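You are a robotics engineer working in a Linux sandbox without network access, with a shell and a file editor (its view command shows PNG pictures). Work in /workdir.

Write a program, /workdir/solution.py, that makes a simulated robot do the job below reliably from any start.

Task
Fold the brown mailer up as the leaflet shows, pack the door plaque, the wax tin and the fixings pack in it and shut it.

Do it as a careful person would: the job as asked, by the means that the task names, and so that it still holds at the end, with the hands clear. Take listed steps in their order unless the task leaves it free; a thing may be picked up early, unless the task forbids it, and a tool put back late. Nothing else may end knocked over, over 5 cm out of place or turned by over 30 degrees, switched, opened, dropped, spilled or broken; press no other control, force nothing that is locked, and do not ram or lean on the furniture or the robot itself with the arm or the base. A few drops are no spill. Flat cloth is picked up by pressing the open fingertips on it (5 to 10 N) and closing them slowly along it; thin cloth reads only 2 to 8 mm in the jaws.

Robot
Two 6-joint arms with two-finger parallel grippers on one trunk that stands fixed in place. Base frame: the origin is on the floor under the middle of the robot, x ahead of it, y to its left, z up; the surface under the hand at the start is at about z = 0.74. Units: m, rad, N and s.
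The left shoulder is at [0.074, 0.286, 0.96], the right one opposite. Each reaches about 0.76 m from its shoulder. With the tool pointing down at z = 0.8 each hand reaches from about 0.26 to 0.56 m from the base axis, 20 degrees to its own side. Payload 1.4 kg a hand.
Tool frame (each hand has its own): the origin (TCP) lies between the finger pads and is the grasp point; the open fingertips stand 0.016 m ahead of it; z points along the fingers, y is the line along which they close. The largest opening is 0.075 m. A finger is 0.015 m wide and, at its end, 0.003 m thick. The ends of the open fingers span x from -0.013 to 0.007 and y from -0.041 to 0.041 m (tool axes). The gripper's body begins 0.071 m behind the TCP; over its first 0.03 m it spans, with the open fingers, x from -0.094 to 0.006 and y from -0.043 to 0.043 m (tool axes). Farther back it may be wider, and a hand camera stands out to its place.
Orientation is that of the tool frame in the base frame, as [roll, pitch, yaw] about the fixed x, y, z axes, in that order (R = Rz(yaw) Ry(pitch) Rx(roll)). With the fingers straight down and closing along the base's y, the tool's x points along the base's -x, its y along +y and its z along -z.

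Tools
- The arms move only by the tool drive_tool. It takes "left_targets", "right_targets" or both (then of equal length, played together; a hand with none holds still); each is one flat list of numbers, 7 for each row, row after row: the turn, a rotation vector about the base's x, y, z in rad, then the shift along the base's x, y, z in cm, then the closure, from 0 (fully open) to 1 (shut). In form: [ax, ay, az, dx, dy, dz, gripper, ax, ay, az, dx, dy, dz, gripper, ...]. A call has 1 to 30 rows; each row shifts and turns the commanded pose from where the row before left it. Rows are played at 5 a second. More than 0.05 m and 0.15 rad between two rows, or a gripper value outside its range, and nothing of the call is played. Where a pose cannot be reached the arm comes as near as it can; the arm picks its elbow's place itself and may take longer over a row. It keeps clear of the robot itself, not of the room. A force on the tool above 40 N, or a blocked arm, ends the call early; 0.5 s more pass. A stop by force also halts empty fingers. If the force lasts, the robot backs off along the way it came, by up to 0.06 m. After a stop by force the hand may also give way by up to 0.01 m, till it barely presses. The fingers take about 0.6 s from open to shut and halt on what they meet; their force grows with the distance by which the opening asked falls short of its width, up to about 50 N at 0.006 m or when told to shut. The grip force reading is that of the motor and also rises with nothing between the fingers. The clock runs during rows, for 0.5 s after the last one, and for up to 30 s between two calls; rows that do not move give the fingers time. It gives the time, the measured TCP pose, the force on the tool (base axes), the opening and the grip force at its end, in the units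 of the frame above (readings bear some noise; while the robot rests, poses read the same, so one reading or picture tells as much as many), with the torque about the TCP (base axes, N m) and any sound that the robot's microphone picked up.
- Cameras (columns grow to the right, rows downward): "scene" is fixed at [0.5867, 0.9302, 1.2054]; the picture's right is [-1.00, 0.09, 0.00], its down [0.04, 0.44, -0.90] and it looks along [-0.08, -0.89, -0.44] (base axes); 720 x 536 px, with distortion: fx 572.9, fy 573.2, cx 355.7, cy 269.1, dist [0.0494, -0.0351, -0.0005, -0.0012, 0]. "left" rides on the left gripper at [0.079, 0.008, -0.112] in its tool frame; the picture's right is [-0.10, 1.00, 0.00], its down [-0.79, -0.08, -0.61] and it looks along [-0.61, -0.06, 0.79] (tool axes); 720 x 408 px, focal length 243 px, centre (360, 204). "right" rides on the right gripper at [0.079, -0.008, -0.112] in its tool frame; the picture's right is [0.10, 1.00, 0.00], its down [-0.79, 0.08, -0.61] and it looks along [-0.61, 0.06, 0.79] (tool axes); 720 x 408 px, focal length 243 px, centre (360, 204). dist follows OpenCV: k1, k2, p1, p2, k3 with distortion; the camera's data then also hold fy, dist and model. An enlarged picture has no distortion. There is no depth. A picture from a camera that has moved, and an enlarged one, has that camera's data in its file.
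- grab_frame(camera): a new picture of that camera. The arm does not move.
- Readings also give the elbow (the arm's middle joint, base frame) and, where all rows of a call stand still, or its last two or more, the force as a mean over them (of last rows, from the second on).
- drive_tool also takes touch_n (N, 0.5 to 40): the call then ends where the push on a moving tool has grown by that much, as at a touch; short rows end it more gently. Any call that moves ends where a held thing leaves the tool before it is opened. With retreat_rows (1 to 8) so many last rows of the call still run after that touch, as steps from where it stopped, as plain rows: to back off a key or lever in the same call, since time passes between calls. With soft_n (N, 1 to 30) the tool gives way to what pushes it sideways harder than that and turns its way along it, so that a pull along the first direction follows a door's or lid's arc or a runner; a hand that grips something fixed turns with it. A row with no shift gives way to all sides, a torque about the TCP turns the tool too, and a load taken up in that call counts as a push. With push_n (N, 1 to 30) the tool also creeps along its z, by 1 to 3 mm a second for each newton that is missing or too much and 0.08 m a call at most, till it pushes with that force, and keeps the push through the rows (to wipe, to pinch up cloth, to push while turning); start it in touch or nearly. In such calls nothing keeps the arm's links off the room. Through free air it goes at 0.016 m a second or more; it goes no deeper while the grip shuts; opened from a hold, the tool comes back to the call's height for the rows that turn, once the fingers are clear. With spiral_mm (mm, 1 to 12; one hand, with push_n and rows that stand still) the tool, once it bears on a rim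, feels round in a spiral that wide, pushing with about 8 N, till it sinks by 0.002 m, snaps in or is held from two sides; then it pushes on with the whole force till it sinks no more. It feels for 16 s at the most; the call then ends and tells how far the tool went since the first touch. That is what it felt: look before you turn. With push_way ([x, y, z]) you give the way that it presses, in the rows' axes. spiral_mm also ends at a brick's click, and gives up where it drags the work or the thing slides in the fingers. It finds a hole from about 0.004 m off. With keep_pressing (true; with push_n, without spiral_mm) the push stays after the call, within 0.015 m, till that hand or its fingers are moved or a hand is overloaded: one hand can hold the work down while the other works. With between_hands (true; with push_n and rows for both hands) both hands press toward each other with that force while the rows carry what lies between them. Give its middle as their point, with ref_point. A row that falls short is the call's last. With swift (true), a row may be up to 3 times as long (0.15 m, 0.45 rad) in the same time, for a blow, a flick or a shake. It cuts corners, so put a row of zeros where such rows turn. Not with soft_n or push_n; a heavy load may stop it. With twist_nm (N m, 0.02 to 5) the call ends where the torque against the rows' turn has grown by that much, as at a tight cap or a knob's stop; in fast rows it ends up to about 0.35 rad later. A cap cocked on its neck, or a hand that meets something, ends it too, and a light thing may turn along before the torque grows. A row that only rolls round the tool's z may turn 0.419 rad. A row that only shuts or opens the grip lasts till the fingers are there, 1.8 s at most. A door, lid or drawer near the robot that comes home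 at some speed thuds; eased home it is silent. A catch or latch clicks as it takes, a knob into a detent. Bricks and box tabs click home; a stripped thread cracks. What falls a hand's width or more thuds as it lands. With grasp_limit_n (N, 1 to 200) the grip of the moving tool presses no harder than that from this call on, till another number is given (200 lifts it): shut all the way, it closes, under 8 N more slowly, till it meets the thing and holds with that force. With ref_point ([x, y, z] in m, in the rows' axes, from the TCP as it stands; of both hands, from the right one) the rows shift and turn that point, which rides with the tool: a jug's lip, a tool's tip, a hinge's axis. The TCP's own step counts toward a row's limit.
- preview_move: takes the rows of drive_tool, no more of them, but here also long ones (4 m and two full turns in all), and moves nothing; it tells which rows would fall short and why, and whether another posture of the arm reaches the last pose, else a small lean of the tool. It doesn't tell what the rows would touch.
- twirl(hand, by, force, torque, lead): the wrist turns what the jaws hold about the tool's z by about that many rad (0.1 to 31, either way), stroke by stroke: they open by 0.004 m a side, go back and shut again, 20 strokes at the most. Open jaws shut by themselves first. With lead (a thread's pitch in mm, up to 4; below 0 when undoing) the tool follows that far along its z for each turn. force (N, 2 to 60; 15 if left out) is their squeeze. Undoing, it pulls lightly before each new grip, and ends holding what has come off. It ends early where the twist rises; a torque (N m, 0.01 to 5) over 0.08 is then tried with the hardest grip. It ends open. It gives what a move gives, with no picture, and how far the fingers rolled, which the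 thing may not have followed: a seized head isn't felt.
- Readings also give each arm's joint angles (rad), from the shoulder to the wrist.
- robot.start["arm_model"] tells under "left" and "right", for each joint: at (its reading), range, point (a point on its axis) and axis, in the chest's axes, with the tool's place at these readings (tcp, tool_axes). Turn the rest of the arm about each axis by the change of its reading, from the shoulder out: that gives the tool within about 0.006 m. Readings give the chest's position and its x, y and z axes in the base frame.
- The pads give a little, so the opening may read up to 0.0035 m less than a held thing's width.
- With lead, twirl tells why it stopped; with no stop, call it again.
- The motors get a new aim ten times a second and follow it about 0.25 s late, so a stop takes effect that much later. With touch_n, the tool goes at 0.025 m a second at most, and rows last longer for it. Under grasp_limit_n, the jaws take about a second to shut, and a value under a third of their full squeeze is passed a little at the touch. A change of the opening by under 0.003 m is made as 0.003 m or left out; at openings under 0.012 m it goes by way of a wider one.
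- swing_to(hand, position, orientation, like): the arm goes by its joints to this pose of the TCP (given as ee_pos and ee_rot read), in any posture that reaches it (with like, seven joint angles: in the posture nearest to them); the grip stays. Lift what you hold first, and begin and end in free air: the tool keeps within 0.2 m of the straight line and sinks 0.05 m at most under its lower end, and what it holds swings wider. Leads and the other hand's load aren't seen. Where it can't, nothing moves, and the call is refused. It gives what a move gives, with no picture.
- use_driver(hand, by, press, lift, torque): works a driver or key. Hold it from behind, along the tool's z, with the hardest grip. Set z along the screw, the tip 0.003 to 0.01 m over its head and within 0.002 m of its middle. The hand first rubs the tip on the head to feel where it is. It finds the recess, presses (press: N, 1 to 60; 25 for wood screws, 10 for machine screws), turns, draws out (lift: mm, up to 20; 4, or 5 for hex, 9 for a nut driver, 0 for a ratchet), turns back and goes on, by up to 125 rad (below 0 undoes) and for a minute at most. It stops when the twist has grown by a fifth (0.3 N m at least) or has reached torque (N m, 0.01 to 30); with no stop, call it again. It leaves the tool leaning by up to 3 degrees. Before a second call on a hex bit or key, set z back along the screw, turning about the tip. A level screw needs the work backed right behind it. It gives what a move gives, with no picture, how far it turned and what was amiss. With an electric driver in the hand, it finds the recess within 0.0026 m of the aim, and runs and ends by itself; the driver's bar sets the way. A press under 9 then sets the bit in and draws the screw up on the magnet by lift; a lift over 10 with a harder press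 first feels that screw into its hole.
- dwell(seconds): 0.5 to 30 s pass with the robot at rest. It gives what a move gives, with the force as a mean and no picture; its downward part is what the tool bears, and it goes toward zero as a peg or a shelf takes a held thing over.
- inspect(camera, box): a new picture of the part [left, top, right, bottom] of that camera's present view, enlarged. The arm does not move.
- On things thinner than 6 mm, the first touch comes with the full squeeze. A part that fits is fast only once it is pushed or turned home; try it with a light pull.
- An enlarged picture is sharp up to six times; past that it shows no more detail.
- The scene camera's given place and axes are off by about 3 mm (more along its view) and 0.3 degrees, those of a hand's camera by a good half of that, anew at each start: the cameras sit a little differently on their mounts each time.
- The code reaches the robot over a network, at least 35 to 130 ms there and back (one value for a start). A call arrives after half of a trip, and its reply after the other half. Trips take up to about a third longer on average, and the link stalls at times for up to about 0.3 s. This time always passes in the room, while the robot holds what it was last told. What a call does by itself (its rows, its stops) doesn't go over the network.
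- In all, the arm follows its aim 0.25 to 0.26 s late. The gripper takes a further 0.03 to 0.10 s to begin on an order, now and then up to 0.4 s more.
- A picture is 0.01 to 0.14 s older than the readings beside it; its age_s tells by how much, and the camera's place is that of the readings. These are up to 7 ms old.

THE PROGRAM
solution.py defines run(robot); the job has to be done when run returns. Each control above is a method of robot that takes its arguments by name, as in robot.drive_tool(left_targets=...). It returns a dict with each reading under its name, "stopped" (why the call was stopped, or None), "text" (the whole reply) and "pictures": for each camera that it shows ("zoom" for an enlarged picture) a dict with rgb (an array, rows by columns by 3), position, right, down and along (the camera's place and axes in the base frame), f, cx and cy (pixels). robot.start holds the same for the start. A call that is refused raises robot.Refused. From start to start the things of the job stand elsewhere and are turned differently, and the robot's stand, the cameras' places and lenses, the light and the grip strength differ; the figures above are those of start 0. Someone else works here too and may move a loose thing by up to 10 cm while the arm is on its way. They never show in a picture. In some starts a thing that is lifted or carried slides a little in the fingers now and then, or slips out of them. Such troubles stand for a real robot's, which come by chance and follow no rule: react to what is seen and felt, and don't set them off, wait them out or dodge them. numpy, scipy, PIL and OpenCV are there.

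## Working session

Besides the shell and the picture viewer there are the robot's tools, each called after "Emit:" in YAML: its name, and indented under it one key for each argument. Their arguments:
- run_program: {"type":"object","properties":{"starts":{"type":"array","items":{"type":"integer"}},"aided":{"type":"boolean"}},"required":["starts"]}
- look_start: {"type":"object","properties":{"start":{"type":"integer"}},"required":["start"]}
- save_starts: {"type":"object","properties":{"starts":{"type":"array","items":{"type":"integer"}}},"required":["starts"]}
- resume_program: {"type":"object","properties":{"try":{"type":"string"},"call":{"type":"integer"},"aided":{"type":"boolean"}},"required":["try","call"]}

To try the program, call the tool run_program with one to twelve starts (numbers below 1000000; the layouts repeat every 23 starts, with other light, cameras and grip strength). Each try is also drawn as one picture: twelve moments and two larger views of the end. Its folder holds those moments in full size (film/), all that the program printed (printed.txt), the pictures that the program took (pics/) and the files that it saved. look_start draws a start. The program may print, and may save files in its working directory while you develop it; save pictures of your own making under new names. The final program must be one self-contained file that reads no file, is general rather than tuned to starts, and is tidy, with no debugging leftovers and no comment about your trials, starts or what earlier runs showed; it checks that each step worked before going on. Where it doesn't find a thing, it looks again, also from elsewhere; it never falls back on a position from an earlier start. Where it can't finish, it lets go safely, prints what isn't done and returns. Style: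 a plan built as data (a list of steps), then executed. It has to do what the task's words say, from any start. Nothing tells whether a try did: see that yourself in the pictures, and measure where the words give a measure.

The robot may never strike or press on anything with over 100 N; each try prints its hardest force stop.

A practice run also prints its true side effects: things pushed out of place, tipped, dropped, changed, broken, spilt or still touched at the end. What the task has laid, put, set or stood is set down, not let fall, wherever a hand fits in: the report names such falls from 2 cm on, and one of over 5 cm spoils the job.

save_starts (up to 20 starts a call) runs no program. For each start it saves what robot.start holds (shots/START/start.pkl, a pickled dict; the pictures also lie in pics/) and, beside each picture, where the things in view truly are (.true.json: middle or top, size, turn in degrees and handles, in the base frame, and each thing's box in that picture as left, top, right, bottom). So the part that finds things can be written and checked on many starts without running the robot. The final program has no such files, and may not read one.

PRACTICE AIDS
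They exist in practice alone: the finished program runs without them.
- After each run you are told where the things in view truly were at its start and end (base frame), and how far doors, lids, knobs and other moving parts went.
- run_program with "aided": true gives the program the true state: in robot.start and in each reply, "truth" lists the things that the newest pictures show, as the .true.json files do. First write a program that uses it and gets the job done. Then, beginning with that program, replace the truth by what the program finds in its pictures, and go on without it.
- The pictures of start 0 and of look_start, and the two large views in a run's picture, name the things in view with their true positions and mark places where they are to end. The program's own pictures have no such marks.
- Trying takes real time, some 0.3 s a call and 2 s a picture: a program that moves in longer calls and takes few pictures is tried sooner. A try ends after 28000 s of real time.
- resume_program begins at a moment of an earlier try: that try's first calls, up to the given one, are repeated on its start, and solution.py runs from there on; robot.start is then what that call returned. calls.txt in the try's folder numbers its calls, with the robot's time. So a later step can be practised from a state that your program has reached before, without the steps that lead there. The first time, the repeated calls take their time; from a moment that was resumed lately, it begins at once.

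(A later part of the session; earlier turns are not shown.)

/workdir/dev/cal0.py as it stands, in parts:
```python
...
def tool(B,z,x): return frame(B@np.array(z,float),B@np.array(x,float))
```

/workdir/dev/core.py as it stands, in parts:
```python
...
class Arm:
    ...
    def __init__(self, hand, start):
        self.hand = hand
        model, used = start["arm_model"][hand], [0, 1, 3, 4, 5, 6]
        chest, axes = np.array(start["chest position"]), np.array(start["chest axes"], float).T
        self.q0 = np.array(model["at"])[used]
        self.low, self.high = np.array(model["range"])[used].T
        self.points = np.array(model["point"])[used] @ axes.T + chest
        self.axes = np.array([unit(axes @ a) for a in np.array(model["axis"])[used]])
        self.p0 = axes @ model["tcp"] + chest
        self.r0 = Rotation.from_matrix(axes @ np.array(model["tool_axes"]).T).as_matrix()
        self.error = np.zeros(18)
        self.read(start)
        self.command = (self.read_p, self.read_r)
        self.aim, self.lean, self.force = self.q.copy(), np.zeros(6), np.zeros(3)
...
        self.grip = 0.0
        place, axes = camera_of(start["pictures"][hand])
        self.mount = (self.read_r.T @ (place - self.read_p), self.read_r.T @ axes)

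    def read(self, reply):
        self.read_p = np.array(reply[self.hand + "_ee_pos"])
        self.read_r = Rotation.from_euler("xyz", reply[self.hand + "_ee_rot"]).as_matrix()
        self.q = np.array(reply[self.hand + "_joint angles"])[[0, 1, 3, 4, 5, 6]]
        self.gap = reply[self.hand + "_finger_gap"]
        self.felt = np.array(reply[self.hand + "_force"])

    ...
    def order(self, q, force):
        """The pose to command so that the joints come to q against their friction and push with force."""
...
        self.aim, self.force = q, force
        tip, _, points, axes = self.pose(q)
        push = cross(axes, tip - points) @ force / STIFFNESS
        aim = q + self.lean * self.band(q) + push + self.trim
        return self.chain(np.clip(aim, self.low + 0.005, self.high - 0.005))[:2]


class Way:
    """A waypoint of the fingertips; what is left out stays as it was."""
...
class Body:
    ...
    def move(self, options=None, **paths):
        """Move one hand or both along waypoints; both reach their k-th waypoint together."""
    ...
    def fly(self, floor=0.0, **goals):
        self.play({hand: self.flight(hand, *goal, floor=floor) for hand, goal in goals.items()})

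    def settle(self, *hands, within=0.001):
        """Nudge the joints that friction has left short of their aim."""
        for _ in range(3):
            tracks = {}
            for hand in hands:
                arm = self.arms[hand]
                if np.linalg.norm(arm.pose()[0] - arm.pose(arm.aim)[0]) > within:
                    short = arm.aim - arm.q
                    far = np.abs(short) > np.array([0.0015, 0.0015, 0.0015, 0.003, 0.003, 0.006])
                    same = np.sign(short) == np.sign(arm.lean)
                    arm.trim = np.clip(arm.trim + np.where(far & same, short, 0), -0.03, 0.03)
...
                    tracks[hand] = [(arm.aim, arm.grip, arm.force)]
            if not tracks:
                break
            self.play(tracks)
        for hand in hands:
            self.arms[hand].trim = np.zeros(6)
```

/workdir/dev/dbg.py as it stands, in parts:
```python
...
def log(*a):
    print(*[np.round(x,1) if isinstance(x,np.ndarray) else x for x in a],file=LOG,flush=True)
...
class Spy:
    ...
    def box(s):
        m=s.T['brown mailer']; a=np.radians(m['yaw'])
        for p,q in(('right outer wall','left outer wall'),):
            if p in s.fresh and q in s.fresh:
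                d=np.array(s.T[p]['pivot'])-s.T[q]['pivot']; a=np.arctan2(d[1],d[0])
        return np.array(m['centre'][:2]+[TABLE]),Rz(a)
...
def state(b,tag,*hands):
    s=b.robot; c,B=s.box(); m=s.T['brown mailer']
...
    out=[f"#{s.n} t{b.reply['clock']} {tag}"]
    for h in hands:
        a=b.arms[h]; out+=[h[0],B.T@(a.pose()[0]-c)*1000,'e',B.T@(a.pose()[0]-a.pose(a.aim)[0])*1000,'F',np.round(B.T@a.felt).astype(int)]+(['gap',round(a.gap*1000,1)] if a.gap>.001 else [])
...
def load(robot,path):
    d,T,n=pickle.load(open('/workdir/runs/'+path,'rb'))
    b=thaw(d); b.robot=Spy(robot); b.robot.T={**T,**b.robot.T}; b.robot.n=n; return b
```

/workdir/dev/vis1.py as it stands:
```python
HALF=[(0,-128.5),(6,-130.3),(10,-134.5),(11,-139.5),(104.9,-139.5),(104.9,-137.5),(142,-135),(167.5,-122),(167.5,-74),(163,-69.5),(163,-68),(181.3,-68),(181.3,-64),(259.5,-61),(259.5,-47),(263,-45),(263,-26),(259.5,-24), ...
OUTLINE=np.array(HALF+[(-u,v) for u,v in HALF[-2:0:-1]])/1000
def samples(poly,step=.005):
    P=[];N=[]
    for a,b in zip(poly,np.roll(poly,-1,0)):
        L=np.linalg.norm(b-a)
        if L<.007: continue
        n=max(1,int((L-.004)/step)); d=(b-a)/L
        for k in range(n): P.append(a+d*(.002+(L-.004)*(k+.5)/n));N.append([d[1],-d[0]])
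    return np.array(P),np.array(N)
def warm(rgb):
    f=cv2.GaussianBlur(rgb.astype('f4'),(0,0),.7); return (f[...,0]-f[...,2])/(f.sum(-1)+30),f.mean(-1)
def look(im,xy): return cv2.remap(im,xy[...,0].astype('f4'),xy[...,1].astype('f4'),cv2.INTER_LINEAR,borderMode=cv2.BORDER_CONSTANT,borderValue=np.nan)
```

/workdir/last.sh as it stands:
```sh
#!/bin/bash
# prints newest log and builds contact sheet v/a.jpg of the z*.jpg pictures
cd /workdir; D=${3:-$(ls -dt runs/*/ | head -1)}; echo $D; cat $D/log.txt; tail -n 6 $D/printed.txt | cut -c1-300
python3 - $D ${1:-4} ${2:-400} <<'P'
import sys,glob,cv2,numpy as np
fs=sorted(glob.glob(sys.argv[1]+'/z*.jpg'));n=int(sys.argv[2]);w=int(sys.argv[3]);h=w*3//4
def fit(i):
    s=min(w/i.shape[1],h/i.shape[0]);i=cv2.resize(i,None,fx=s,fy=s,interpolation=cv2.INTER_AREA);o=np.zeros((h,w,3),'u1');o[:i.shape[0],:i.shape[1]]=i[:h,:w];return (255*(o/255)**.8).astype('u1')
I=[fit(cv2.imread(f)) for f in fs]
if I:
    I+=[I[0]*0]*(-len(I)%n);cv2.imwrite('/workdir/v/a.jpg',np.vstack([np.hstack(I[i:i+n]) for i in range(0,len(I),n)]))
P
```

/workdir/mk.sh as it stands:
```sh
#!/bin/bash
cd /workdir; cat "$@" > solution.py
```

```bash
cd /workdir; ./last.sh | sed 's/| \[0.444, 0.097, 0.741\] -68.0//'
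```

```text
runs/013_start5/
#35 t62.0 hold r [76.2  2.2  2.4] e [1.6 5.  1.5] F [ 1  4 10] |  | [0.443, 0.097, 0.741] -68.0  MISS 54
#40 t68.7 down l [ -63.9 -146.2    0.7] e [-3.8 -1.4  0.7] F [-1 -2  8] |  | [0.443, 0.097, 0.741] -68.0  
#41 t69.7 in l [ -63.5 -144.1    1.2] e [-3.4 -3.3  1.2] F [-3 -8  9] |  | [0.443, 0.097, 0.741] -68.0  
#42 t71.1 up3 l [ -58.8 -135.2    6.2] e [-0.4  7.9  2.4] F [-1  0 -1] |  | [0.444, 0.098, 0.741] -68.0  
#43 t73.1 up8 l [ -55.2 -133.1   11.8] e [3.2 9.4 1.7] F [ 0  0 -1] |  | [0.444, 0.098, 0.741] -68.0  
#44 t74.3 up15 l [ -53.9 -131.3   22.5] e [4.5 9.4 3.6] F [1 0 0] |  | [0.444, 0.098, 0.741] -68.0  
#45 t75.6 up25 l [ -55.6 -126.6   34.4] e [2.8 9.8 3.6] F [ 0 -1 -2] |  | [0.444, 0.098, 0.741] -68.0  
#46 t77.0 up35 l [ -55.9 -120.    46.2] e [ 2.5 10.   4.4] F [ 0  0 -1] |  | [0.444, 0.098, 0.741] -68.0  
#47 t78.4 up45 l [ -56.8 -112.5   54.7] e [1.7 9.3 3.1] F [ 1  0 -1] |  | [0.444, 0.098, 0.741] -68.0  
#49 t79.9 drop l [ -60.5 -117.7   38.1] e [-2.   4.1  1.5] F [-1  0  1] |  | [0.444, 0.098, 0.741] -68.0  
#51 t81.5 free l [ -62.2 -149.9   20.1] e [-3.8  0.7 -2. ] F [0 0 0] |  | [0.444, 0.098, 0.741] -68.0  
#52 t84.1 later l [ -61.7 -150.    20.1] e [-3.4  0.7 -1.9] F [0 1 1] |  | [0.444, 0.098, 0.741] -68.0  
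#54 t88.1 push l [-58.5 -73.   37.6] e [ 0.2 -2.3 -2.4] F [ 1  1 -2] |  | [0.444, 0.098, 0.741] -68.0  
#55 t89.0 - l [-58.7 -73.1  37.5] e [ 0.  -2.4 -2.5] F [ 0  0 -1] |  | [0.444, 0.098, 0.741] -68.0  
#57 t91.8 free l [ -59.4 -150.9   21.4] e [-1.  -0.2 -0.6] F [ 1  1 -1] |  | [0.444, 0.098, 0.741] -68.0  
#58 t94.4 later l [ -59.1 -150.3   22.1] e [-0.7  0.4  0.1] F [ 1  0 -1] |  | [0.444, 0.098, 0.741] -68.0  
#60 t99.3 push l [-57.5 -47.3  33.6] e [ 1.4 -1.6 -1.3] F [-1 -2  1] |  | [0.444, 0.098, 0.741] -68.0  
#61 t100.9 - l [-59.5 -71.2  38.1] e [-0.8 -0.6 -1.9] F [ 0  1 -1] |  | [0.444, 0.098, 0.741] -68.0  
#63 t103.7 free l [ -59.9 -151.    21. ] e [-1.6 -0.4 -1. ] F [1 1 0] |  | [0.444, 0.098, 0.741] -68.0  
#64 t106.4 later l [ -59.6 -150.6   21.2] e [-1.3  0.1 -0.8] F [ 1  1 -1] |  | [0.444, 0.098, 0.741] -68.0  
#66 t112.0 push l [-57.4 -24.9  24. ] e [ 1.7 -4.2 -1. ] F [-2 -1  1] |  | [0.444, 0.098, 0.741] -68.0  
#67 t114.5 - l [-59.4 -72.2  38.1] e [-0.7 -1.5 -1.9] F [ 1  1 -1] |  | [0.444, 0.098, 0.741] -68.0  
#69 t117.2 free l [ -59.2 -151.4   20.7] e [-0.9 -0.8 -1.3] F [2 1 0] |  | [0.444, 0.098, 0.741] -68.0  
#70 t119.9 later l [ -58.9 -151.1   20.8] e [-0.5 -0.5 -1.2] F [1 1 0] |  | [0.444, 0.098, 0.741] -68.0  
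SAVED 70
```

View /workdir/v/a.jpg

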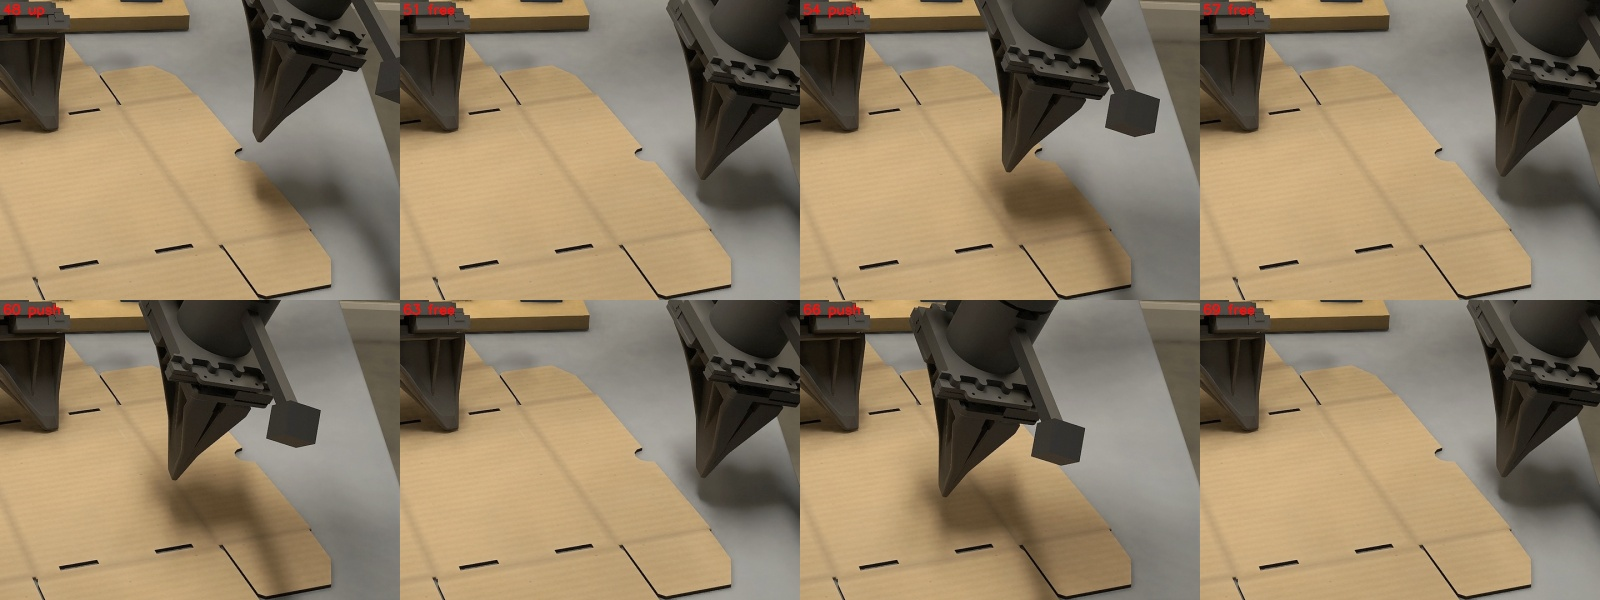

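```bash
cd /workdir; python3 - <<'E'
t=open('dev/core.py').read()
t=t.replace('''        self.lean = np.clip(self.lean + (q - self.aim) / 0.003, -1, 1)
''','''        moved = q - self.aim
        self.drift = np.clip(self.drift + moved / 0.003, -1, 1)
        self.lean = self.lean + np.clip(self.drift - self.lean, -self.haste, self.haste)
''')
t=t.replace('''        self.trim = np.zeros(6)
        self.grip''','''        self.trim, self.drift, self.haste = np.zeros(6), np.zeros(6), 2.0
        self.grip''')
t=t.replace("arm.lean = np.where(far, np.sign(short), arm.lean)","arm.drift = np.where(far, np.sign(short), arm.lean)")
open('dev/core.py','w').write(t)
E
cat > dev/e5.py <<'E'
def run(robot):
    b=load(robot,'011_start5/state39.pkl')
    for a in b.arms.values(): a.drift=a.lean.copy(); a.haste=2
    c,B=b.robot.box(); W=lambda *p: c+B@np.array(p)/1000
    L=b.arms['left']
    for name,z,x,g,off,u in[('closed0',[0,0,-1],[-1,0,0],1,3,-70),('closed8',[0,.14,-1],[-1,0,0],1,3,-80),('closed20',[0,.36,-1],[-1,0,0],1,3,-70),('heel0',[0,0,-1],[0,-1,0],1,8,-70),('heel20',[0,.36,-1],[0,-1,0],1,8,-70),('pad',[0,.14,-1],[-1,0,0],.4,22.5,-70),('closed0',[0,0,-1],[-1,0,0],1,3,-90)]:
        log('---',name)
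        Rl=tool(B,z,x); z0=0 if g==1 else 3
        v0=-139.5-off if g==1 else -139.5+off
        b.fly(left=(W(u,v0-4,12+z0),Rl,g),floor=.77); b.settle('left')
        b.move(left=[Way(W(u,v0-4,z0),step=.003),Way(force=[0,0,-.5])]); state(b,'down','left')
        L.haste=.15
        b.move(left=[Way(W(u,v0,z0),force=B@[0,1.5,0]),Way(force=B@[0,3,0]),Way(W(u,v0,z0+1.5),step=.0002)]); state(b,'in','left')
        b.move(left=[Way(W(u,v0,z0+5),step=.0004)]); state(b,'up5','left')
        L.haste=2
        b.move(left=[Way(W(u,v0+1.5,z0+15),step=.002)]); state(b,'up15','left')
        b.move(left=[Way(W(u,v0,z0+6),force=[0,0,0],step=.004),Way(W(u,v0-15,z0+8))]); state(b,'back','left')
E
./mk.sh dev/core.py dev/dbg.py dev/vis1.py dev/cal0.py dev/e5.py
```

```text
(no output)
```

Emit:
resume_program:
  try: "011_start5"
  call: 39
  aided: true

```text
start 5: the program crashed; ended at 127 s after 37 calls; force stops 0; side effects: mailer is still touched; picture: runs/014_start5/film.png
truly, at the start (base frame, m): brown mailer middle [0.444, 0.097, 0.741], turned -68.0 degrees; door plaque middle [0.565, -0.219, 0.765], turned 102.0 degrees; brown mailer inside top [0.448, 0.099, 0.743], turned -68.0 degrees; wax tin middle [0.486, -0.232, 0.765], turned 99.0 degrees; fixings pack middle [0.407, -0.244, 0.765], turned 94.0 degrees; brown mailer front wall middle [0.349, 0.059, 0.741], turned to 0.0 degrees (shut 90.0, open 0.0); brown mailer right front ear middle [0.401, -0.066, 0.741], turned to -0.0 degrees (shut 90.0, open 0.0); order board middle [0.486, -0.232, 0.748], turned 99.0 degrees; brown mailer left front ear middle [0.299, 0.184, 0.741], turned to -0.0 degrees (shut 90.0, open 0.0); brown mailer right inner wall middle [0.529, -0.11, 0.741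], turned to 0.0 degrees (shut 90.0, open 0.0); brown mailer right wall top middle [0.514, -0.074, 0.741], turned to 0.0 degrees (shut 90.0, open 0.0); brown mailer right outer wall middle [0.499, -0.037, 0.741], turned to 0.0 degrees (shut 90.0, open 0.0); brown mailer left outer wall middle [0.39, 0.232, 0.741], turned to 0.0 degrees (shut 90.0, open 0.0); brown mailer left wall top middle [0.375, 0.269, 0.741], turned to 0.0 degrees (shut 90.0, open 0.0); brown mailer left inner wall middle [0.36, 0.305, 0.741], turned to 0.0 degrees (shut 90.0, open 0.0); brown mailer back wall middle [0.54, 0.136, 0.741], turned to -0.0 degrees (shut 90.0, open 0.0)
truly, at the end (base frame, m): brown mailer middle [0.444, 0.097, 0.741], turned -68.0 degrees; door plaque middle [0.565, -0.219, 0.765], turned 102.0 degrees; brown mailer inside top [0.448, 0.099, 0.743], turned -68.0 degrees; fixings pack middle [0.407, -0.244, 0.765], turned 94.0 degrees; brown mailer left front ear middle [0.299, 0.184, 0.742], turned to -0.0 degrees (shut 90.0, open 0.0); brown mailer front wall middle [0.349, 0.059, 0.742], turned to 0.0 degrees (shut 90.0, open 0.0); brown mailer right outer wall middle [0.499, -0.037, 0.741], turned to 0.0 degrees (shut 90.0, open 0.0); brown mailer back wall middle [0.54, 0.136, 0.741], turned to -0.0 degrees (shut 90.0, open 0.0); brown mailer right front ear middle [0.401, -0.066, 0.742], turned to -0.0 degrees (shut 90.0, open 0.0); brown mailer right back ear middle [0.589, 0.011, 0.741], turned to 0.0 degrees (shut 90.0, open 0.0); brown mailer right wall top middle [0.514, -0.074, 0.741], turned to -0.0 degrees (shut 90.0, open 0.0); brown mailer left outer wall middle [0.39, 0.232, 0.741], turned to 0.0 degrees (shut 90.0, open 0.0); brown mailer right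 inner wall middle [0.529, -0.11, 0.741], turned to -0.0 degrees (shut 90.0, open 0.0); brown mailer left wall top middle [0.375, 0.269, 0.741], turned to -0.0 degrees (shut 90.0, open 0.0); brown mailer left back ear middle [0.488, 0.261, 0.741], turned to 0.0 degrees (shut 90.0, open 0.0); brown mailer lid middle [0.634, 0.175, 0.741], turned to -0.0 degrees (shut 90.0, open 0.0)
truly, parts that move: brown mailer front wall turns from 90 (shut) to 0 (open) degrees: 0 at the start, 0 to 0 on the way, 0 at the end; brown mailer right front ear turns from 90 (shut) to 0 (open) degrees: -0 at the start, -0 to -0 on the way, -0 at the end; brown mailer left front ear turns from 90 (shut) to 0 (open) degrees: -0 at the start, -0 to -0 on the way, -0 at the end; brown mailer right inner wall turns from 90 (shut) to 0 (open) degrees: 0 at the start, 0 to 0 on the way, -0 at the end; brown mailer right wall top turns from 90 (shut) to 0 (open) degrees: 0 at the start, 0 to 0 on the way, -0 at the end; brown mailer right outer wall turns from 90 (shut) to 0 (open) degrees: 0 at the start, 0 to 0 on the way, 0 at the end; brown mailer left outer wall turns from 90 (shut) to 0 (open) degrees: 0 at the start, 0 to 0 on the way, 0 at the end; brown mailer left wall top turns from 90 (shut) to 0 (open) degrees: 0 at the start, 0 to 0 on the way, -0 at the end
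Traceback (most recent call last):
  File "solution.py", line 407, in run
    b.fly(left=(W(u,v0-4,12+z0),Rl,g),floor=.77); b.settle('left')
    ~~~~~^^^^^^^^^^^^^^^^^^^^^^^^^^^^^^^^^^^^^^^
  File "solution.py", line 266, in fly
    self.play({hand: self.flight(hand, *goal, floor=floor) for hand, goal in goals.items()})
    ~~~~~~~~~^^^^^^^^^^^^^^^^^^^^^^^^^^^^^^^^^^^^^^^^^^^^^^^^^^^^^^^^^^^^^^^^^^^^^^^^^^^^^^^
  File "solution.py", line 211, in play
    raise Trouble("a pose was out of reach")
<run_path>.Trouble: a pose was out of reach
```

```bash
cd /workdir; ./last.sh | sed 's/| \[0.44., 0.09., 0.741\] -68.0//'
```

```text
runs/014_start5/
--- closed0
#44 t73.8 down l [ -70.9 -147.3   -1.4] e [-0.4 -1.1 -1.4] F [0 0 0] |    
#45 t76.4 in l [ -70.9 -139.2   -1.1] e [-0.4  3.1 -2.6] F [ 0 -2  1] |    
#46 t78.8 up5 l [ -71.8 -139.5   -1.6] e [-1.3  2.7 -6.6] F [-1 -2  1] |    
#47 t80.6 up15 l [ -71.  -139.2   -1.4] e [ -0.5   1.6 -16.4] F [-1 -3  0] |    
#48 t82.2 back l [ -70.4 -143.7   -1.7] e [ 0.2 13.6 -9.7] F [ 0  4 12] |    
--- closed8
#53 t87.7 down l [ -81.  -142.1   -2.4] e [-0.5  4.1 -2.4] F [ 0 -3 27] |    
#54 t90.2 in l [ -81.3 -140.4   -1.8] e [-0.8  1.9 -3.3] F [ 0 -6 17] |    
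#55 t92.6 up5 l [ -80.7 -140.6   -1.8] e [-0.2  1.7 -6.8] F [ 0 -5 12] |    
#56 t94.4 up15 l [ -81.5 -139.9   -1.2] e [ -1.    0.8 -16.2] F [ 1 -4  6] |    
#57 t96.0 back l [ -80.2 -144.2   -1.6] e [ 0.4 13.  -9.6] F [ 1  2 10] |    
--- closed20
#62 t101.5 down l [ -67.9 -140.4   -2.4] e [ 2.6  5.9 -2.4] F [ 0 -6 21] |    
#63 t104.1 in l [ -67.6 -138.7   -1.7] e [ 2.9  3.5 -3.2] F [ 0 -7 16] |    
#64 t106.5 up5 l [ -67.1 -139.2   -1.2] e [ 3.4  3.  -6.2] F [ 0 -5 10] |    
#65 t108.2 up15 l [ -67.1 -139.1   -0.9] e [  3.4   1.6 -15.9] F [ 1 -3  3] |    
#66 t109.8 back l [ -67.6 -144.    -1.4] e [ 3.  13.2 -9.4] F [2 4 4] |    
--- heel0
#71 t117.3 down l [ -74.8 -154.9   -2.5] e [-4.3 -3.7 -2.5] F [-3  2 28] |    
#72 t119.9 in l [ -74.3 -152.    -2.3] e [-3.8 -4.7 -3.8] F [-3 -2 20] |    
#73 t122.3 up5 l [ -74.2 -152.3   -1.6] e [-3.7 -5.1 -6.6] F [-1 -1 12] |    
#74 t124.1 up15 l [ -73.9 -152.1   -1.6] e [ -4.   -6.1 -16.6] F [ 1 -2  4] |    
#75 t125.7 back l [ -72.9 -156.4   -1.3] e [-3.   6.2 -9.3] F [-2  4 14] |    
--- heel20
   !#76 left hand out of reach, approached as far as the arm can: row 3 (row 3: the arm would meet the robot's body; short by 0.002 m and 0.087 rad) ['left hand out of reach, approached as far as the arm can'] None
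  File "solution.py", line 266, in fly
    self.play({hand: self.flight(hand, *goal, floor=floor) for hand, goal in goals.items()})
    ~~~~~~~~~^^^^^^^^^^^^^^^^^^^^^^^^^^^^^^^^^^^^^^^^^^^^^^^^^^^^^^^^^^^^^^^^^^^^^^^^^^^^^^^
  File "solution.py", line 211, in play
    raise Trouble("a pose was out of reach")
<run_path>.Trouble: a pose was out of reach
```

```bash
cd /workdir && ls && ls dev && cat mk.sh last.sh
```

```text
E6.pkl
O6.pkl
S.pkl
an1.py
an2.py
an3.py
an4.py
an5.py
an6.py
dev
geo.py
last.sh
mk.sh
pics
rect.py
runs
shots
solution.py
start0
v
base.py
cal0.py
core.py
dbg.py
e1.py
e2.py
e3.py
e4.py
e5.py
kin.py
vis0.py
vis1.py
#!/bin/bash
cd /workdir; cat "$@" > solution.py
#!/bin/bash
# prints newest log and builds contact sheet v/a.jpg of the z*.jpg pictures
cd /workdir; D=${3:-$(ls -dt runs/*/ | head -1)}; echo $D; cat $D/log.txt; tail -n 6 $D/printed.txt | cut -c1-300
python3 - $D ${1:-4} ${2:-400} <<'P'
import sys,glob,cv2,numpy as np
fs=sorted(glob.glob(sys.argv[1]+'/z*.jpg'));n=int(sys.argv[2]);w=int(sys.argv[3]);h=w*3//4
def fit(i):
    s=min(w/i.shape[1],h/i.shape[0]);i=cv2.resize(i,None,fx=s,fy=s,interpolation=cv2.INTER_AREA);o=np.zeros((h,w,3),'u1');o[:i.shape[0],:i.shape[1]]=i[:h,:w];return (255*(o/255)**.8).astype('u1')
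I=[fit(cv2.imread(f)) for f in fs]
if I:
    I+=[I[0]*0]*(-len(I)%n);cv2.imwrite('/workdir/v/a.jpg',np.vstack([np.hstack(I[i:i+n]) for i in range(0,len(I),n)]))
P
```

```bash
cd /workdir && cat dev/core.py dev/dbg.py
```

```text
import cv2
import numpy as np
from scipy.optimize import least_squares
from scipy.spatial.transform import Rotation

HANDS = ("left", "right")
TABLE = 0.74
UP = np.array([0.0, 0.0, 1.0])
TIP = np.array([-0.002, 0.0, 0.016])
STIFFNESS = np.array([80.0, 80.0, 80.0, 10.0, 10.0, 10.0])
FRICTION = np.array([0.0035, 0.009, 0.008, 0.013, 0.015, 0.013])
FRICTION_PER_NM = np.array([0.0, 0.0013, 0.001, 0.0, 0.0, 0.0])
FLEX = np.array([0.0, 0.0005, 0.001, 0.007, 0.007, 0.0])


class Trouble(Exception):
    """A step could not be done."""


def turn(vector):
    angle = np.sqrt(vector[0] ** 2 + vector[1] ** 2 + vector[2] ** 2)
    if angle < 1e-12:
        return np.eye(3)
    x, y, z = vector[0] / angle, vector[1] / angle, vector[2] / angle
    k = np.array([[0, -z, y], [z, 0, -x], [-y, x, 0]])
    return np.eye(3) + np.sin(angle) * k + (1 - np.cos(angle)) * k @ k


def turn_of(matrix):
    return Rotation.from_matrix(matrix).as_rotvec()


def unit(vector):
    vector = np.asarray(vector, float)
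    return vector / np.linalg.norm(vector)


def cross(a, b):
    return np.stack([a[..., 1] * b[..., 2] - a[..., 2] * b[..., 1],
                     a[..., 2] * b[..., 0] - a[..., 0] * b[..., 2],
                     a[..., 0] * b[..., 1] - a[..., 1] * b[..., 0]], -1)


def frame(z, x):
    """Tool axes with the fingers along z and the camera's side toward x."""
    z = unit(z)
    x = unit(np.asarray(x, float) - z * (z @ x))
    return np.column_stack([x, cross(z, x), z])


def camera_of(picture):
    axes = np.column_stack([picture["right"], picture["down"], picture["along"]])
    return np.array(picture["position"], float), Rotation.from_matrix(axes).as_matrix()


class Arm:
    """One arm: its kinematics as read, the correction to where it truly is, and its command."""

    PRIOR = np.array([.01, .015, .015, .08, .06, .06] + [.02] * 3 + [.008] * 3 + [.0018] * 3 + [.003] * 3)

    def __init__(self, hand, start):
        self.hand = hand
        model, used = start["arm_model"][hand], [0, 1, 3, 4, 5, 6]
        chest, axes = np.array(start["chest position"]), np.array(start["chest axes"], float).T
        self.q0 = np.array(model["at"])[used]
        self.low, self.high = np.array(model["range"])[used].T
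        self.points = np.array(model["point"])[used] @ axes.T + chest
        self.axes = np.array([unit(axes @ a) for a in np.array(model["axis"])[used]])
        self.p0 = axes @ model["tcp"] + chest
        self.r0 = Rotation.from_matrix(axes @ np.array(model["tool_axes"]).T).as_matrix()
        self.error = np.zeros(18)
        self.read(start)
        self.command = (self.read_p, self.read_r)
        self.aim, self.lean, self.force = self.q.copy(), np.zeros(6), np.zeros(3)
        self.trim, self.drift, self.haste = np.zeros(6), np.zeros(6), 2.0
        self.grip = 0.0
        place, axes = camera_of(start["pictures"][hand])
        self.mount = (self.read_r.T @ (place - self.read_p), self.read_r.T @ axes)

    def read(self, reply):
        self.read_p = np.array(reply[self.hand + "_ee_pos"])
        self.read_r = Rotation.from_euler("xyz", reply[self.hand + "_ee_rot"]).as_matrix()
        self.q = np.array(reply[self.hand + "_joint angles"])[[0, 1, 3, 4, 5, 6]]
        self.gap = reply[self.hand + "_finger_gap"]
        self.felt = np.array(reply[self.hand + "_force"])

    def chain(self, q):
        """TCP, tool axes, and each joint's point and axis, as the motors tell them."""
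        r, t = np.eye(3), np.zeros(3)
        points, axes = np.zeros((6, 3)), np.zeros((6, 3))
        for i in range(6):
            axes[i], points[i] = r @ self.axes[i], r @ self.points[i] + t
            r = r @ turn(self.axes[i] * (q[i] - self.q0[i]))
            t = points[i] - r @ self.points[i]
        return r @ self.p0 + t, r @ self.r0, points, axes

    def weight(self, q):
        """The torque that the arm's own weight puts on each joint."""
        p, r, points, axes = self.chain(q)
        centres = np.array([points[1], (points[1] + points[2]) / 2, (points[2] + points[3]) / 2,
                            points[4], points[4], p + r @ [-0.04, 0, -0.12]])
        masses = np.array([0, 1.2, 1.0, 0.45, 0, 1.0])
        levers = np.cumsum((masses[:, None] * centres)[::-1], 0)[::-1]
        levers -= np.cumsum(masses[::-1])[::-1, None] * points
        return (cross(levers, -9.8 * UP) * axes).sum(1)

    def pose(self, q=None, error=None, sag=None):
        """Where the fingertips truly are and how they lie, with the joints' points and axes."""
        q = self.q if q is None else q
        error = self.error if error is None else error
        sag = FLEX * self.weight(q) if sag is None else sag
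        p, r, points, axes = self.chain(q + error[:6] + sag)
        tilt, foot = turn(error[9:12]), self.points[0]
        tip = foot + error[6:9] + tilt @ (p + r @ TIP - foot)
        return tip, tilt @ r, foot + error[6:9] + (points - foot) @ tilt.T, axes @ tilt.T

    def camera(self, q=None, error=None, sag=None):
        error = self.error if error is None else error
        tip, r = self.pose(q, error, sag)[:2]
        return tip + r @ (self.mount[0] + error[12:15] - TIP), r @ turn(error[15:18]) @ self.mount[1]

    def solve(self, tip, r, q, rounds=25):
        """Joint readings that put the fingertips at this pose, and by how much they miss it."""
        scale = np.array([1, 1, 1, 0.1, 0.1, 0.1])
        low, high = self.low + 0.04, self.high - 0.04
        q = np.clip(q, low, high)
        for _ in range(rounds):
            at, axes_now, points, axes = self.pose(q)
            miss = np.r_[tip - at, turn_of(r @ axes_now.T)] * scale
            if miss @ miss < 1e-8:
                break
            jac = np.vstack([cross(axes, at - points).T, axes.T]) * scale[:, None]
            pull = jac.T @ miss
            jac[:, ((q <= low) & (pull < 0)) | ((q >= high) & (pull > 0))] = 0
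            step = np.linalg.solve(jac.T @ jac + 2e-5 * np.eye(6), jac.T @ miss)
            q = np.clip(q + step * min(1, 0.4 / (np.abs(step).max() + 1e-9)), low, high)
            if np.abs(step).max() < 2e-4:
                break
        return q, float(np.linalg.norm(miss))

    def reach(self, tip, r):
        """Like solve, but from the arm's usual posture, whatever it is in now."""
        way = tip - self.points[0]
        swing = np.arctan2(way[1], way[0]) * self.axes[0][2]
        best = None
        for roll in (0.0, 1.5, -1.5):
            found = self.solve(tip, r, np.array([swing, 0.5, 1.6, 0.7, 1.57, roll]), 40)
            best = found if best is None or found[1] < best[1] else best
            if best[1] < 1e-3:
                break
        return best

    def band(self, q):
        return FRICTION + FRICTION_PER_NM * np.abs(self.weight(q))

    def order(self, q, force):
        """The pose to command so that the joints come to q against their friction and push with force."""
        moved = q - self.aim
        self.drift = np.clip(self.drift + moved / 0.003, -1, 1)
        self.lean = self.lean + np.clip(self.drift - self.lean, -self.haste, self.haste)
        self.aim, self.force = q, force
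        tip, _, points, axes = self.pose(q)
        push = cross(axes, tip - points) @ force / STIFFNESS
        aim = q + self.lean * self.band(q) + push + self.trim
        return self.chain(np.clip(aim, self.low + 0.005, self.high - 0.005))[:2]


class Way:
    """A waypoint of the fingertips; what is left out stays as it was."""

    def __init__(self, tip=None, axes=None, grip=None, force=None, step=0.012):
        self.tip, self.axes, self.grip, self.force, self.step = tip, axes, grip, force, step


class Body:
    """Both arms, moved along paths of their fingertips."""

    def __init__(self, robot):
        self.robot = robot
        self.arms = {hand: Arm(hand, robot.start) for hand in HANDS}
        self.heard = ""

    def take(self, reply):
        for arm in self.arms.values():
            arm.read(reply)
        self.reply = reply

    def play(self, tracks, **options):
        """Drive the hands through their lists of (joints, grip, force), side by side."""
        count = max(len(track) for track in tracks.values())
        rows = {hand: [] for hand in tracks}
        for i in range(count):
            moves, parts = {}, 1
            for hand, track in tracks.items():
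                arm = self.arms[hand]
                q, arm.grip, force = track[min(i, len(track) - 1)]
                p, r = arm.order(q, force)
                spin, shift = turn_of(r @ arm.command[1].T), p - arm.command[0]
                arm.command = (p, r)
                moves[hand] = np.r_[spin, shift * 100]
                parts = max(parts, int(np.linalg.norm(spin) / 0.148) + 1, int(np.linalg.norm(shift) / 0.049) + 1)
            for hand, move in moves.items():
                rows[hand] += [[*map(float, move / parts), float(self.arms[hand].grip)]] * parts
        total = len(rows[hand])
        for first in range(0, total, 30):
            targets = {hand + "_targets": sum(rows[hand][first:first + 30], []) for hand in rows}
            self.take(self.robot.drive_tool(**targets, **options))
            if self.reply["stopped"]:
                raise Trouble("the move was stopped: " + self.reply["stopped"])
            if "out of reach" in self.reply["text"]:
                raise Trouble("a pose was out of reach")

    def trace(self, hand, ways, counts=None):
        """Joint targets along straight lines between waypoints."""
        arm = self.arms[hand]
        q, grip, force = arm.aim, arm.grip, arm.force
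        tip, r = arm.pose(q)[:2]
        legs = []
        for k, way in enumerate(ways):
            to_tip = tip if way.tip is None else np.asarray(way.tip, float)
            to_r = r if way.axes is None else way.axes
            to_grip = grip if way.grip is None else way.grip
            to_force = force if way.force is None else np.asarray(way.force, float)
            spin = turn_of(to_r @ r.T)
            count = max(1, int(np.ceil(max(np.linalg.norm(to_tip - tip) / way.step, abs(to_grip - grip) / 0.34,
                                           np.linalg.norm(spin) / min(0.12, 9 * way.step)) - 1e-3)))
            count = max(count, counts[k]) if counts else count
            leg = []
            for t in np.arange(1, count + 1) / count:
                q, miss = arm.solve(tip + (to_tip - tip) * t, turn(spin * t) @ r, q)
                self.worst = max(getattr(self, "worst", 0), miss)
                leg.append((q, grip + (to_grip - grip) * t, force + (to_force - force) * t))
            legs.append(leg)
            tip, r, grip, force = to_tip, to_r, to_grip, to_force
        return legs

    def move(self, options=None, **paths):
        """Move one hand or both along waypoints; both reach their k-th waypoint together."""
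        counts = None
        if len(paths) > 1:
            longest = max(len(ways) for ways in paths.values())
            paths = {hand: list(ways) + [Way()] * (longest - len(ways)) for hand, ways in paths.items()}
            counts = np.max([[len(leg) for leg in self.trace(*item)] for item in paths.items()], 0).tolist()
        self.play({hand: sum(self.trace(hand, ways, counts), []) for hand, ways in paths.items()}, **(options or {}))

    def flight(self, hand, tip, r, grip=None, floor=0.0):
        """Joint targets for a way through free air that keeps the wrist in range and stays above floor."""
        arm = self.arms[hand]
        goal, miss = arm.reach(tip, r)
        self.worst = max(getattr(self, "worst", 0), miss)
        start, q = arm.pose(arm.aim)[0], arm.aim
        grip = arm.grip if grip is None else grip
        corners = [start, np.r_[start[:2], max(start[2], floor)], np.r_[tip[:2], max(tip[2], floor)], tip]
        track = []
        for k in range(3):
            a, b = corners[k], corners[k + 1]
            spin = np.abs(goal - arm.aim)[[0, 3, 4, 5]].max() if k == 1 else 0
            count = int(np.ceil(max(np.linalg.norm(b - a) / 0.035, spin / 0.12)))
            for t in np.arange(1, count + 1) / max(count, 1):
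                guide = arm.aim + (goal - arm.aim) * (0, t, 1)[k]
                q = arm.solve(a + (b - a) * t, arm.pose(guide)[1], guide)[0]
                track.append((q, grip if k else arm.grip, np.zeros(3)))
        return track + [(goal, grip, np.zeros(3))]

    def fly(self, floor=0.0, **goals):
        self.play({hand: self.flight(hand, *goal, floor=floor) for hand, goal in goals.items()})

    def settle(self, *hands, within=0.001):
        """Nudge the joints that friction has left short of their aim."""
        for _ in range(3):
            tracks = {}
            for hand in hands:
                arm = self.arms[hand]
                if np.linalg.norm(arm.pose()[0] - arm.pose(arm.aim)[0]) > within:
                    short = arm.aim - arm.q
                    far = np.abs(short) > np.array([0.0015, 0.0015, 0.0015, 0.003, 0.003, 0.006])
                    same = np.sign(short) == np.sign(arm.lean)
                    arm.trim = np.clip(arm.trim + np.where(far & same, short, 0), -0.03, 0.03)
                    arm.drift = np.where(far, np.sign(short), arm.lean)
                    tracks[hand] = [(arm.aim, arm.grip, arm.force)]
            if not tracks:
                break
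            self.play(tracks)
        for hand in hands:
            self.arms[hand].trim = np.zeros(6)
import pickle, time, os
LOG=open('log.txt','w')
def log(*a):
    print(*[np.round(x,1) if isinstance(x,np.ndarray) else x for x in a],file=LOG,flush=True)
np.set_printoptions(suppress=True,linewidth=200)
def Rz(a): return turn(UP*a)
class Spy:
    """wraps the robot: counts calls, keeps the truth"""
    def __init__(s,robot):
        s.r=robot; s.start=robot.start; s.Refused=robot.Refused; s.T={}; s.n=0; s.note(robot.start); s.k=0; s.fresh=set()
    def note(s,r):
        s.fresh=set()
        for t in r.get('truth',[]): s.T[t['name'].replace('brown mailer ','')]=t; s.fresh.add(t['name'].replace('brown mailer ',''))
    def __getattr__(s,name):
        def f(**kw):
            r=getattr(s.r,name)(**kw); s.n+=1; s.note(r)
            if name in('drive_tool','swing_to','preview_move'):
                txt=' '.join(l for l in r['text'].split('\n') if not l.startswith(('left_','right_','chest','clock')) and 'joints allow' not in l)
                if txt: log(f'   !#{s.n}',txt,[k for k in r if not k.startswith(('left_','right_','chest','clock','text','truth','pictures','stopped')) and 'allow' not in k],r['stopped'])
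            return r
        return f
    def box(s):
        m=s.T['brown mailer']; a=np.radians(m['yaw'])
        for p,q in(('right outer wall','left outer wall'),):
            if p in s.fresh and q in s.fresh:
                d=np.array(s.T[p]['pivot'])-s.T[q]['pivot']; a=np.arctan2(d[1],d[0])
        return np.array(m['centre'][:2]+[TABLE]),Rz(a)
    def ang(s):
        return ' '.join(f"{''.join(w[0] for w in n.split()) if n!='lid' else n}{'' if n in s.fresh else '?'}={t['now']:.0f}" for n,t in s.T.items() if 'now' in t and abs(t['now'])>0.7)
def state(b,tag,*hands):
    s=b.robot; c,B=s.box(); m=s.T['brown mailer']
    txt=' '.join(l for l in b.reply['text'].split('\n') if not l.startswith(('left_','right_','chest','clock')) and 'joints allow' not in l)
    out=[f"#{s.n} t{b.reply['clock']} {tag}"]
    for h in hands:
        a=b.arms[h]; out+=[h[0],B.T@(a.pose()[0]-c)*1000,'e',B.T@(a.pose()[0]-a.pose(a.aim)[0])*1000,'F',np.round(B.T@a.felt).astype(int)]+(['gap',round(a.gap*1000,1)] if a.gap>.001 else [])
    log(*out,'|',s.ang(),'|',m['centre'],m['yaw'],f"tilt{m['tilt']}" if m['tilt'] else '',f'MISS {b.worst*1000:.0f}' if getattr(b,'worst',0)>.002 else ''); b.worst=0
def zoom(b,name,P=None,size=0.42):
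    s=b.robot; c=b.scene; P=s.box()[0]+[0,0,.04] if P is None else P
    d=np.array(P)-c['position']; z=d@c['along']; x=d@c['right']/z*c['f']+c['cx']; y=d@c['down']/z*c['f']+c['cy']; w=size/z*c['f']/2
    r=s.inspect(camera='scene',box=[int(max(0,x-w)),int(max(0,y-w*.75)),int(min(720,x+w)),int(min(536,y+w*.75))]); p=r['pictures']['zoom']
    s.k+=1; im=p['rgb'][:,:,::-1].copy(); cv2.putText(im,f'{s.n} {name}',(5,25),0,.8,(0,0,255),2); cv2.imwrite(f'z{s.k:02d}.jpg',im)
def snap(b,hand,name=''):
    s=b.robot; p=s.grab_frame(camera=hand)['pictures'][hand]
    s.k+=1; im=p['rgb'][:,:,::-1].copy(); cv2.putText(im,f'{s.n} {name}',(5,25),0,.8,(0,0,255),2); cv2.imwrite(f'z{s.k:02d}.jpg',im); return p
def freeze(o):
    if type(o).__module__=='<run_path>': return ('@',type(o).__name__,{k:freeze(v) for k,v in o.__dict__.items() if k!='robot'})
    if type(o) is dict: return {k:freeze(v) for k,v in o.items()}
    if type(o) is list: return [freeze(v) for v in o]
    return o
def thaw(o):
    if type(o) is tuple and len(o)==3 and type(o[0]) is str and o[0]=='@':
        c=globals()[o[1]]; x=c.__new__(c); x.__dict__.update({k:thaw(v) for k,v in o[2].items()}); return x
    if type(o) is dict: return {k:thaw(v) for k,v in o.items()}
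    if type(o) is list: return [thaw(v) for v in o]
    return o
def save(b):
    s=b.robot; pickle.dump((freeze(b),s.T,s.n),open(f'state{s.n}.pkl','wb')); log('SAVED',s.n)
def load(robot,path):
    d,T,n=pickle.load(open('/workdir/runs/'+path,'rb'))
    b=thaw(d); b.robot=Spy(robot); b.robot.T={**T,**b.robot.T}; b.robot.n=n; return b
```

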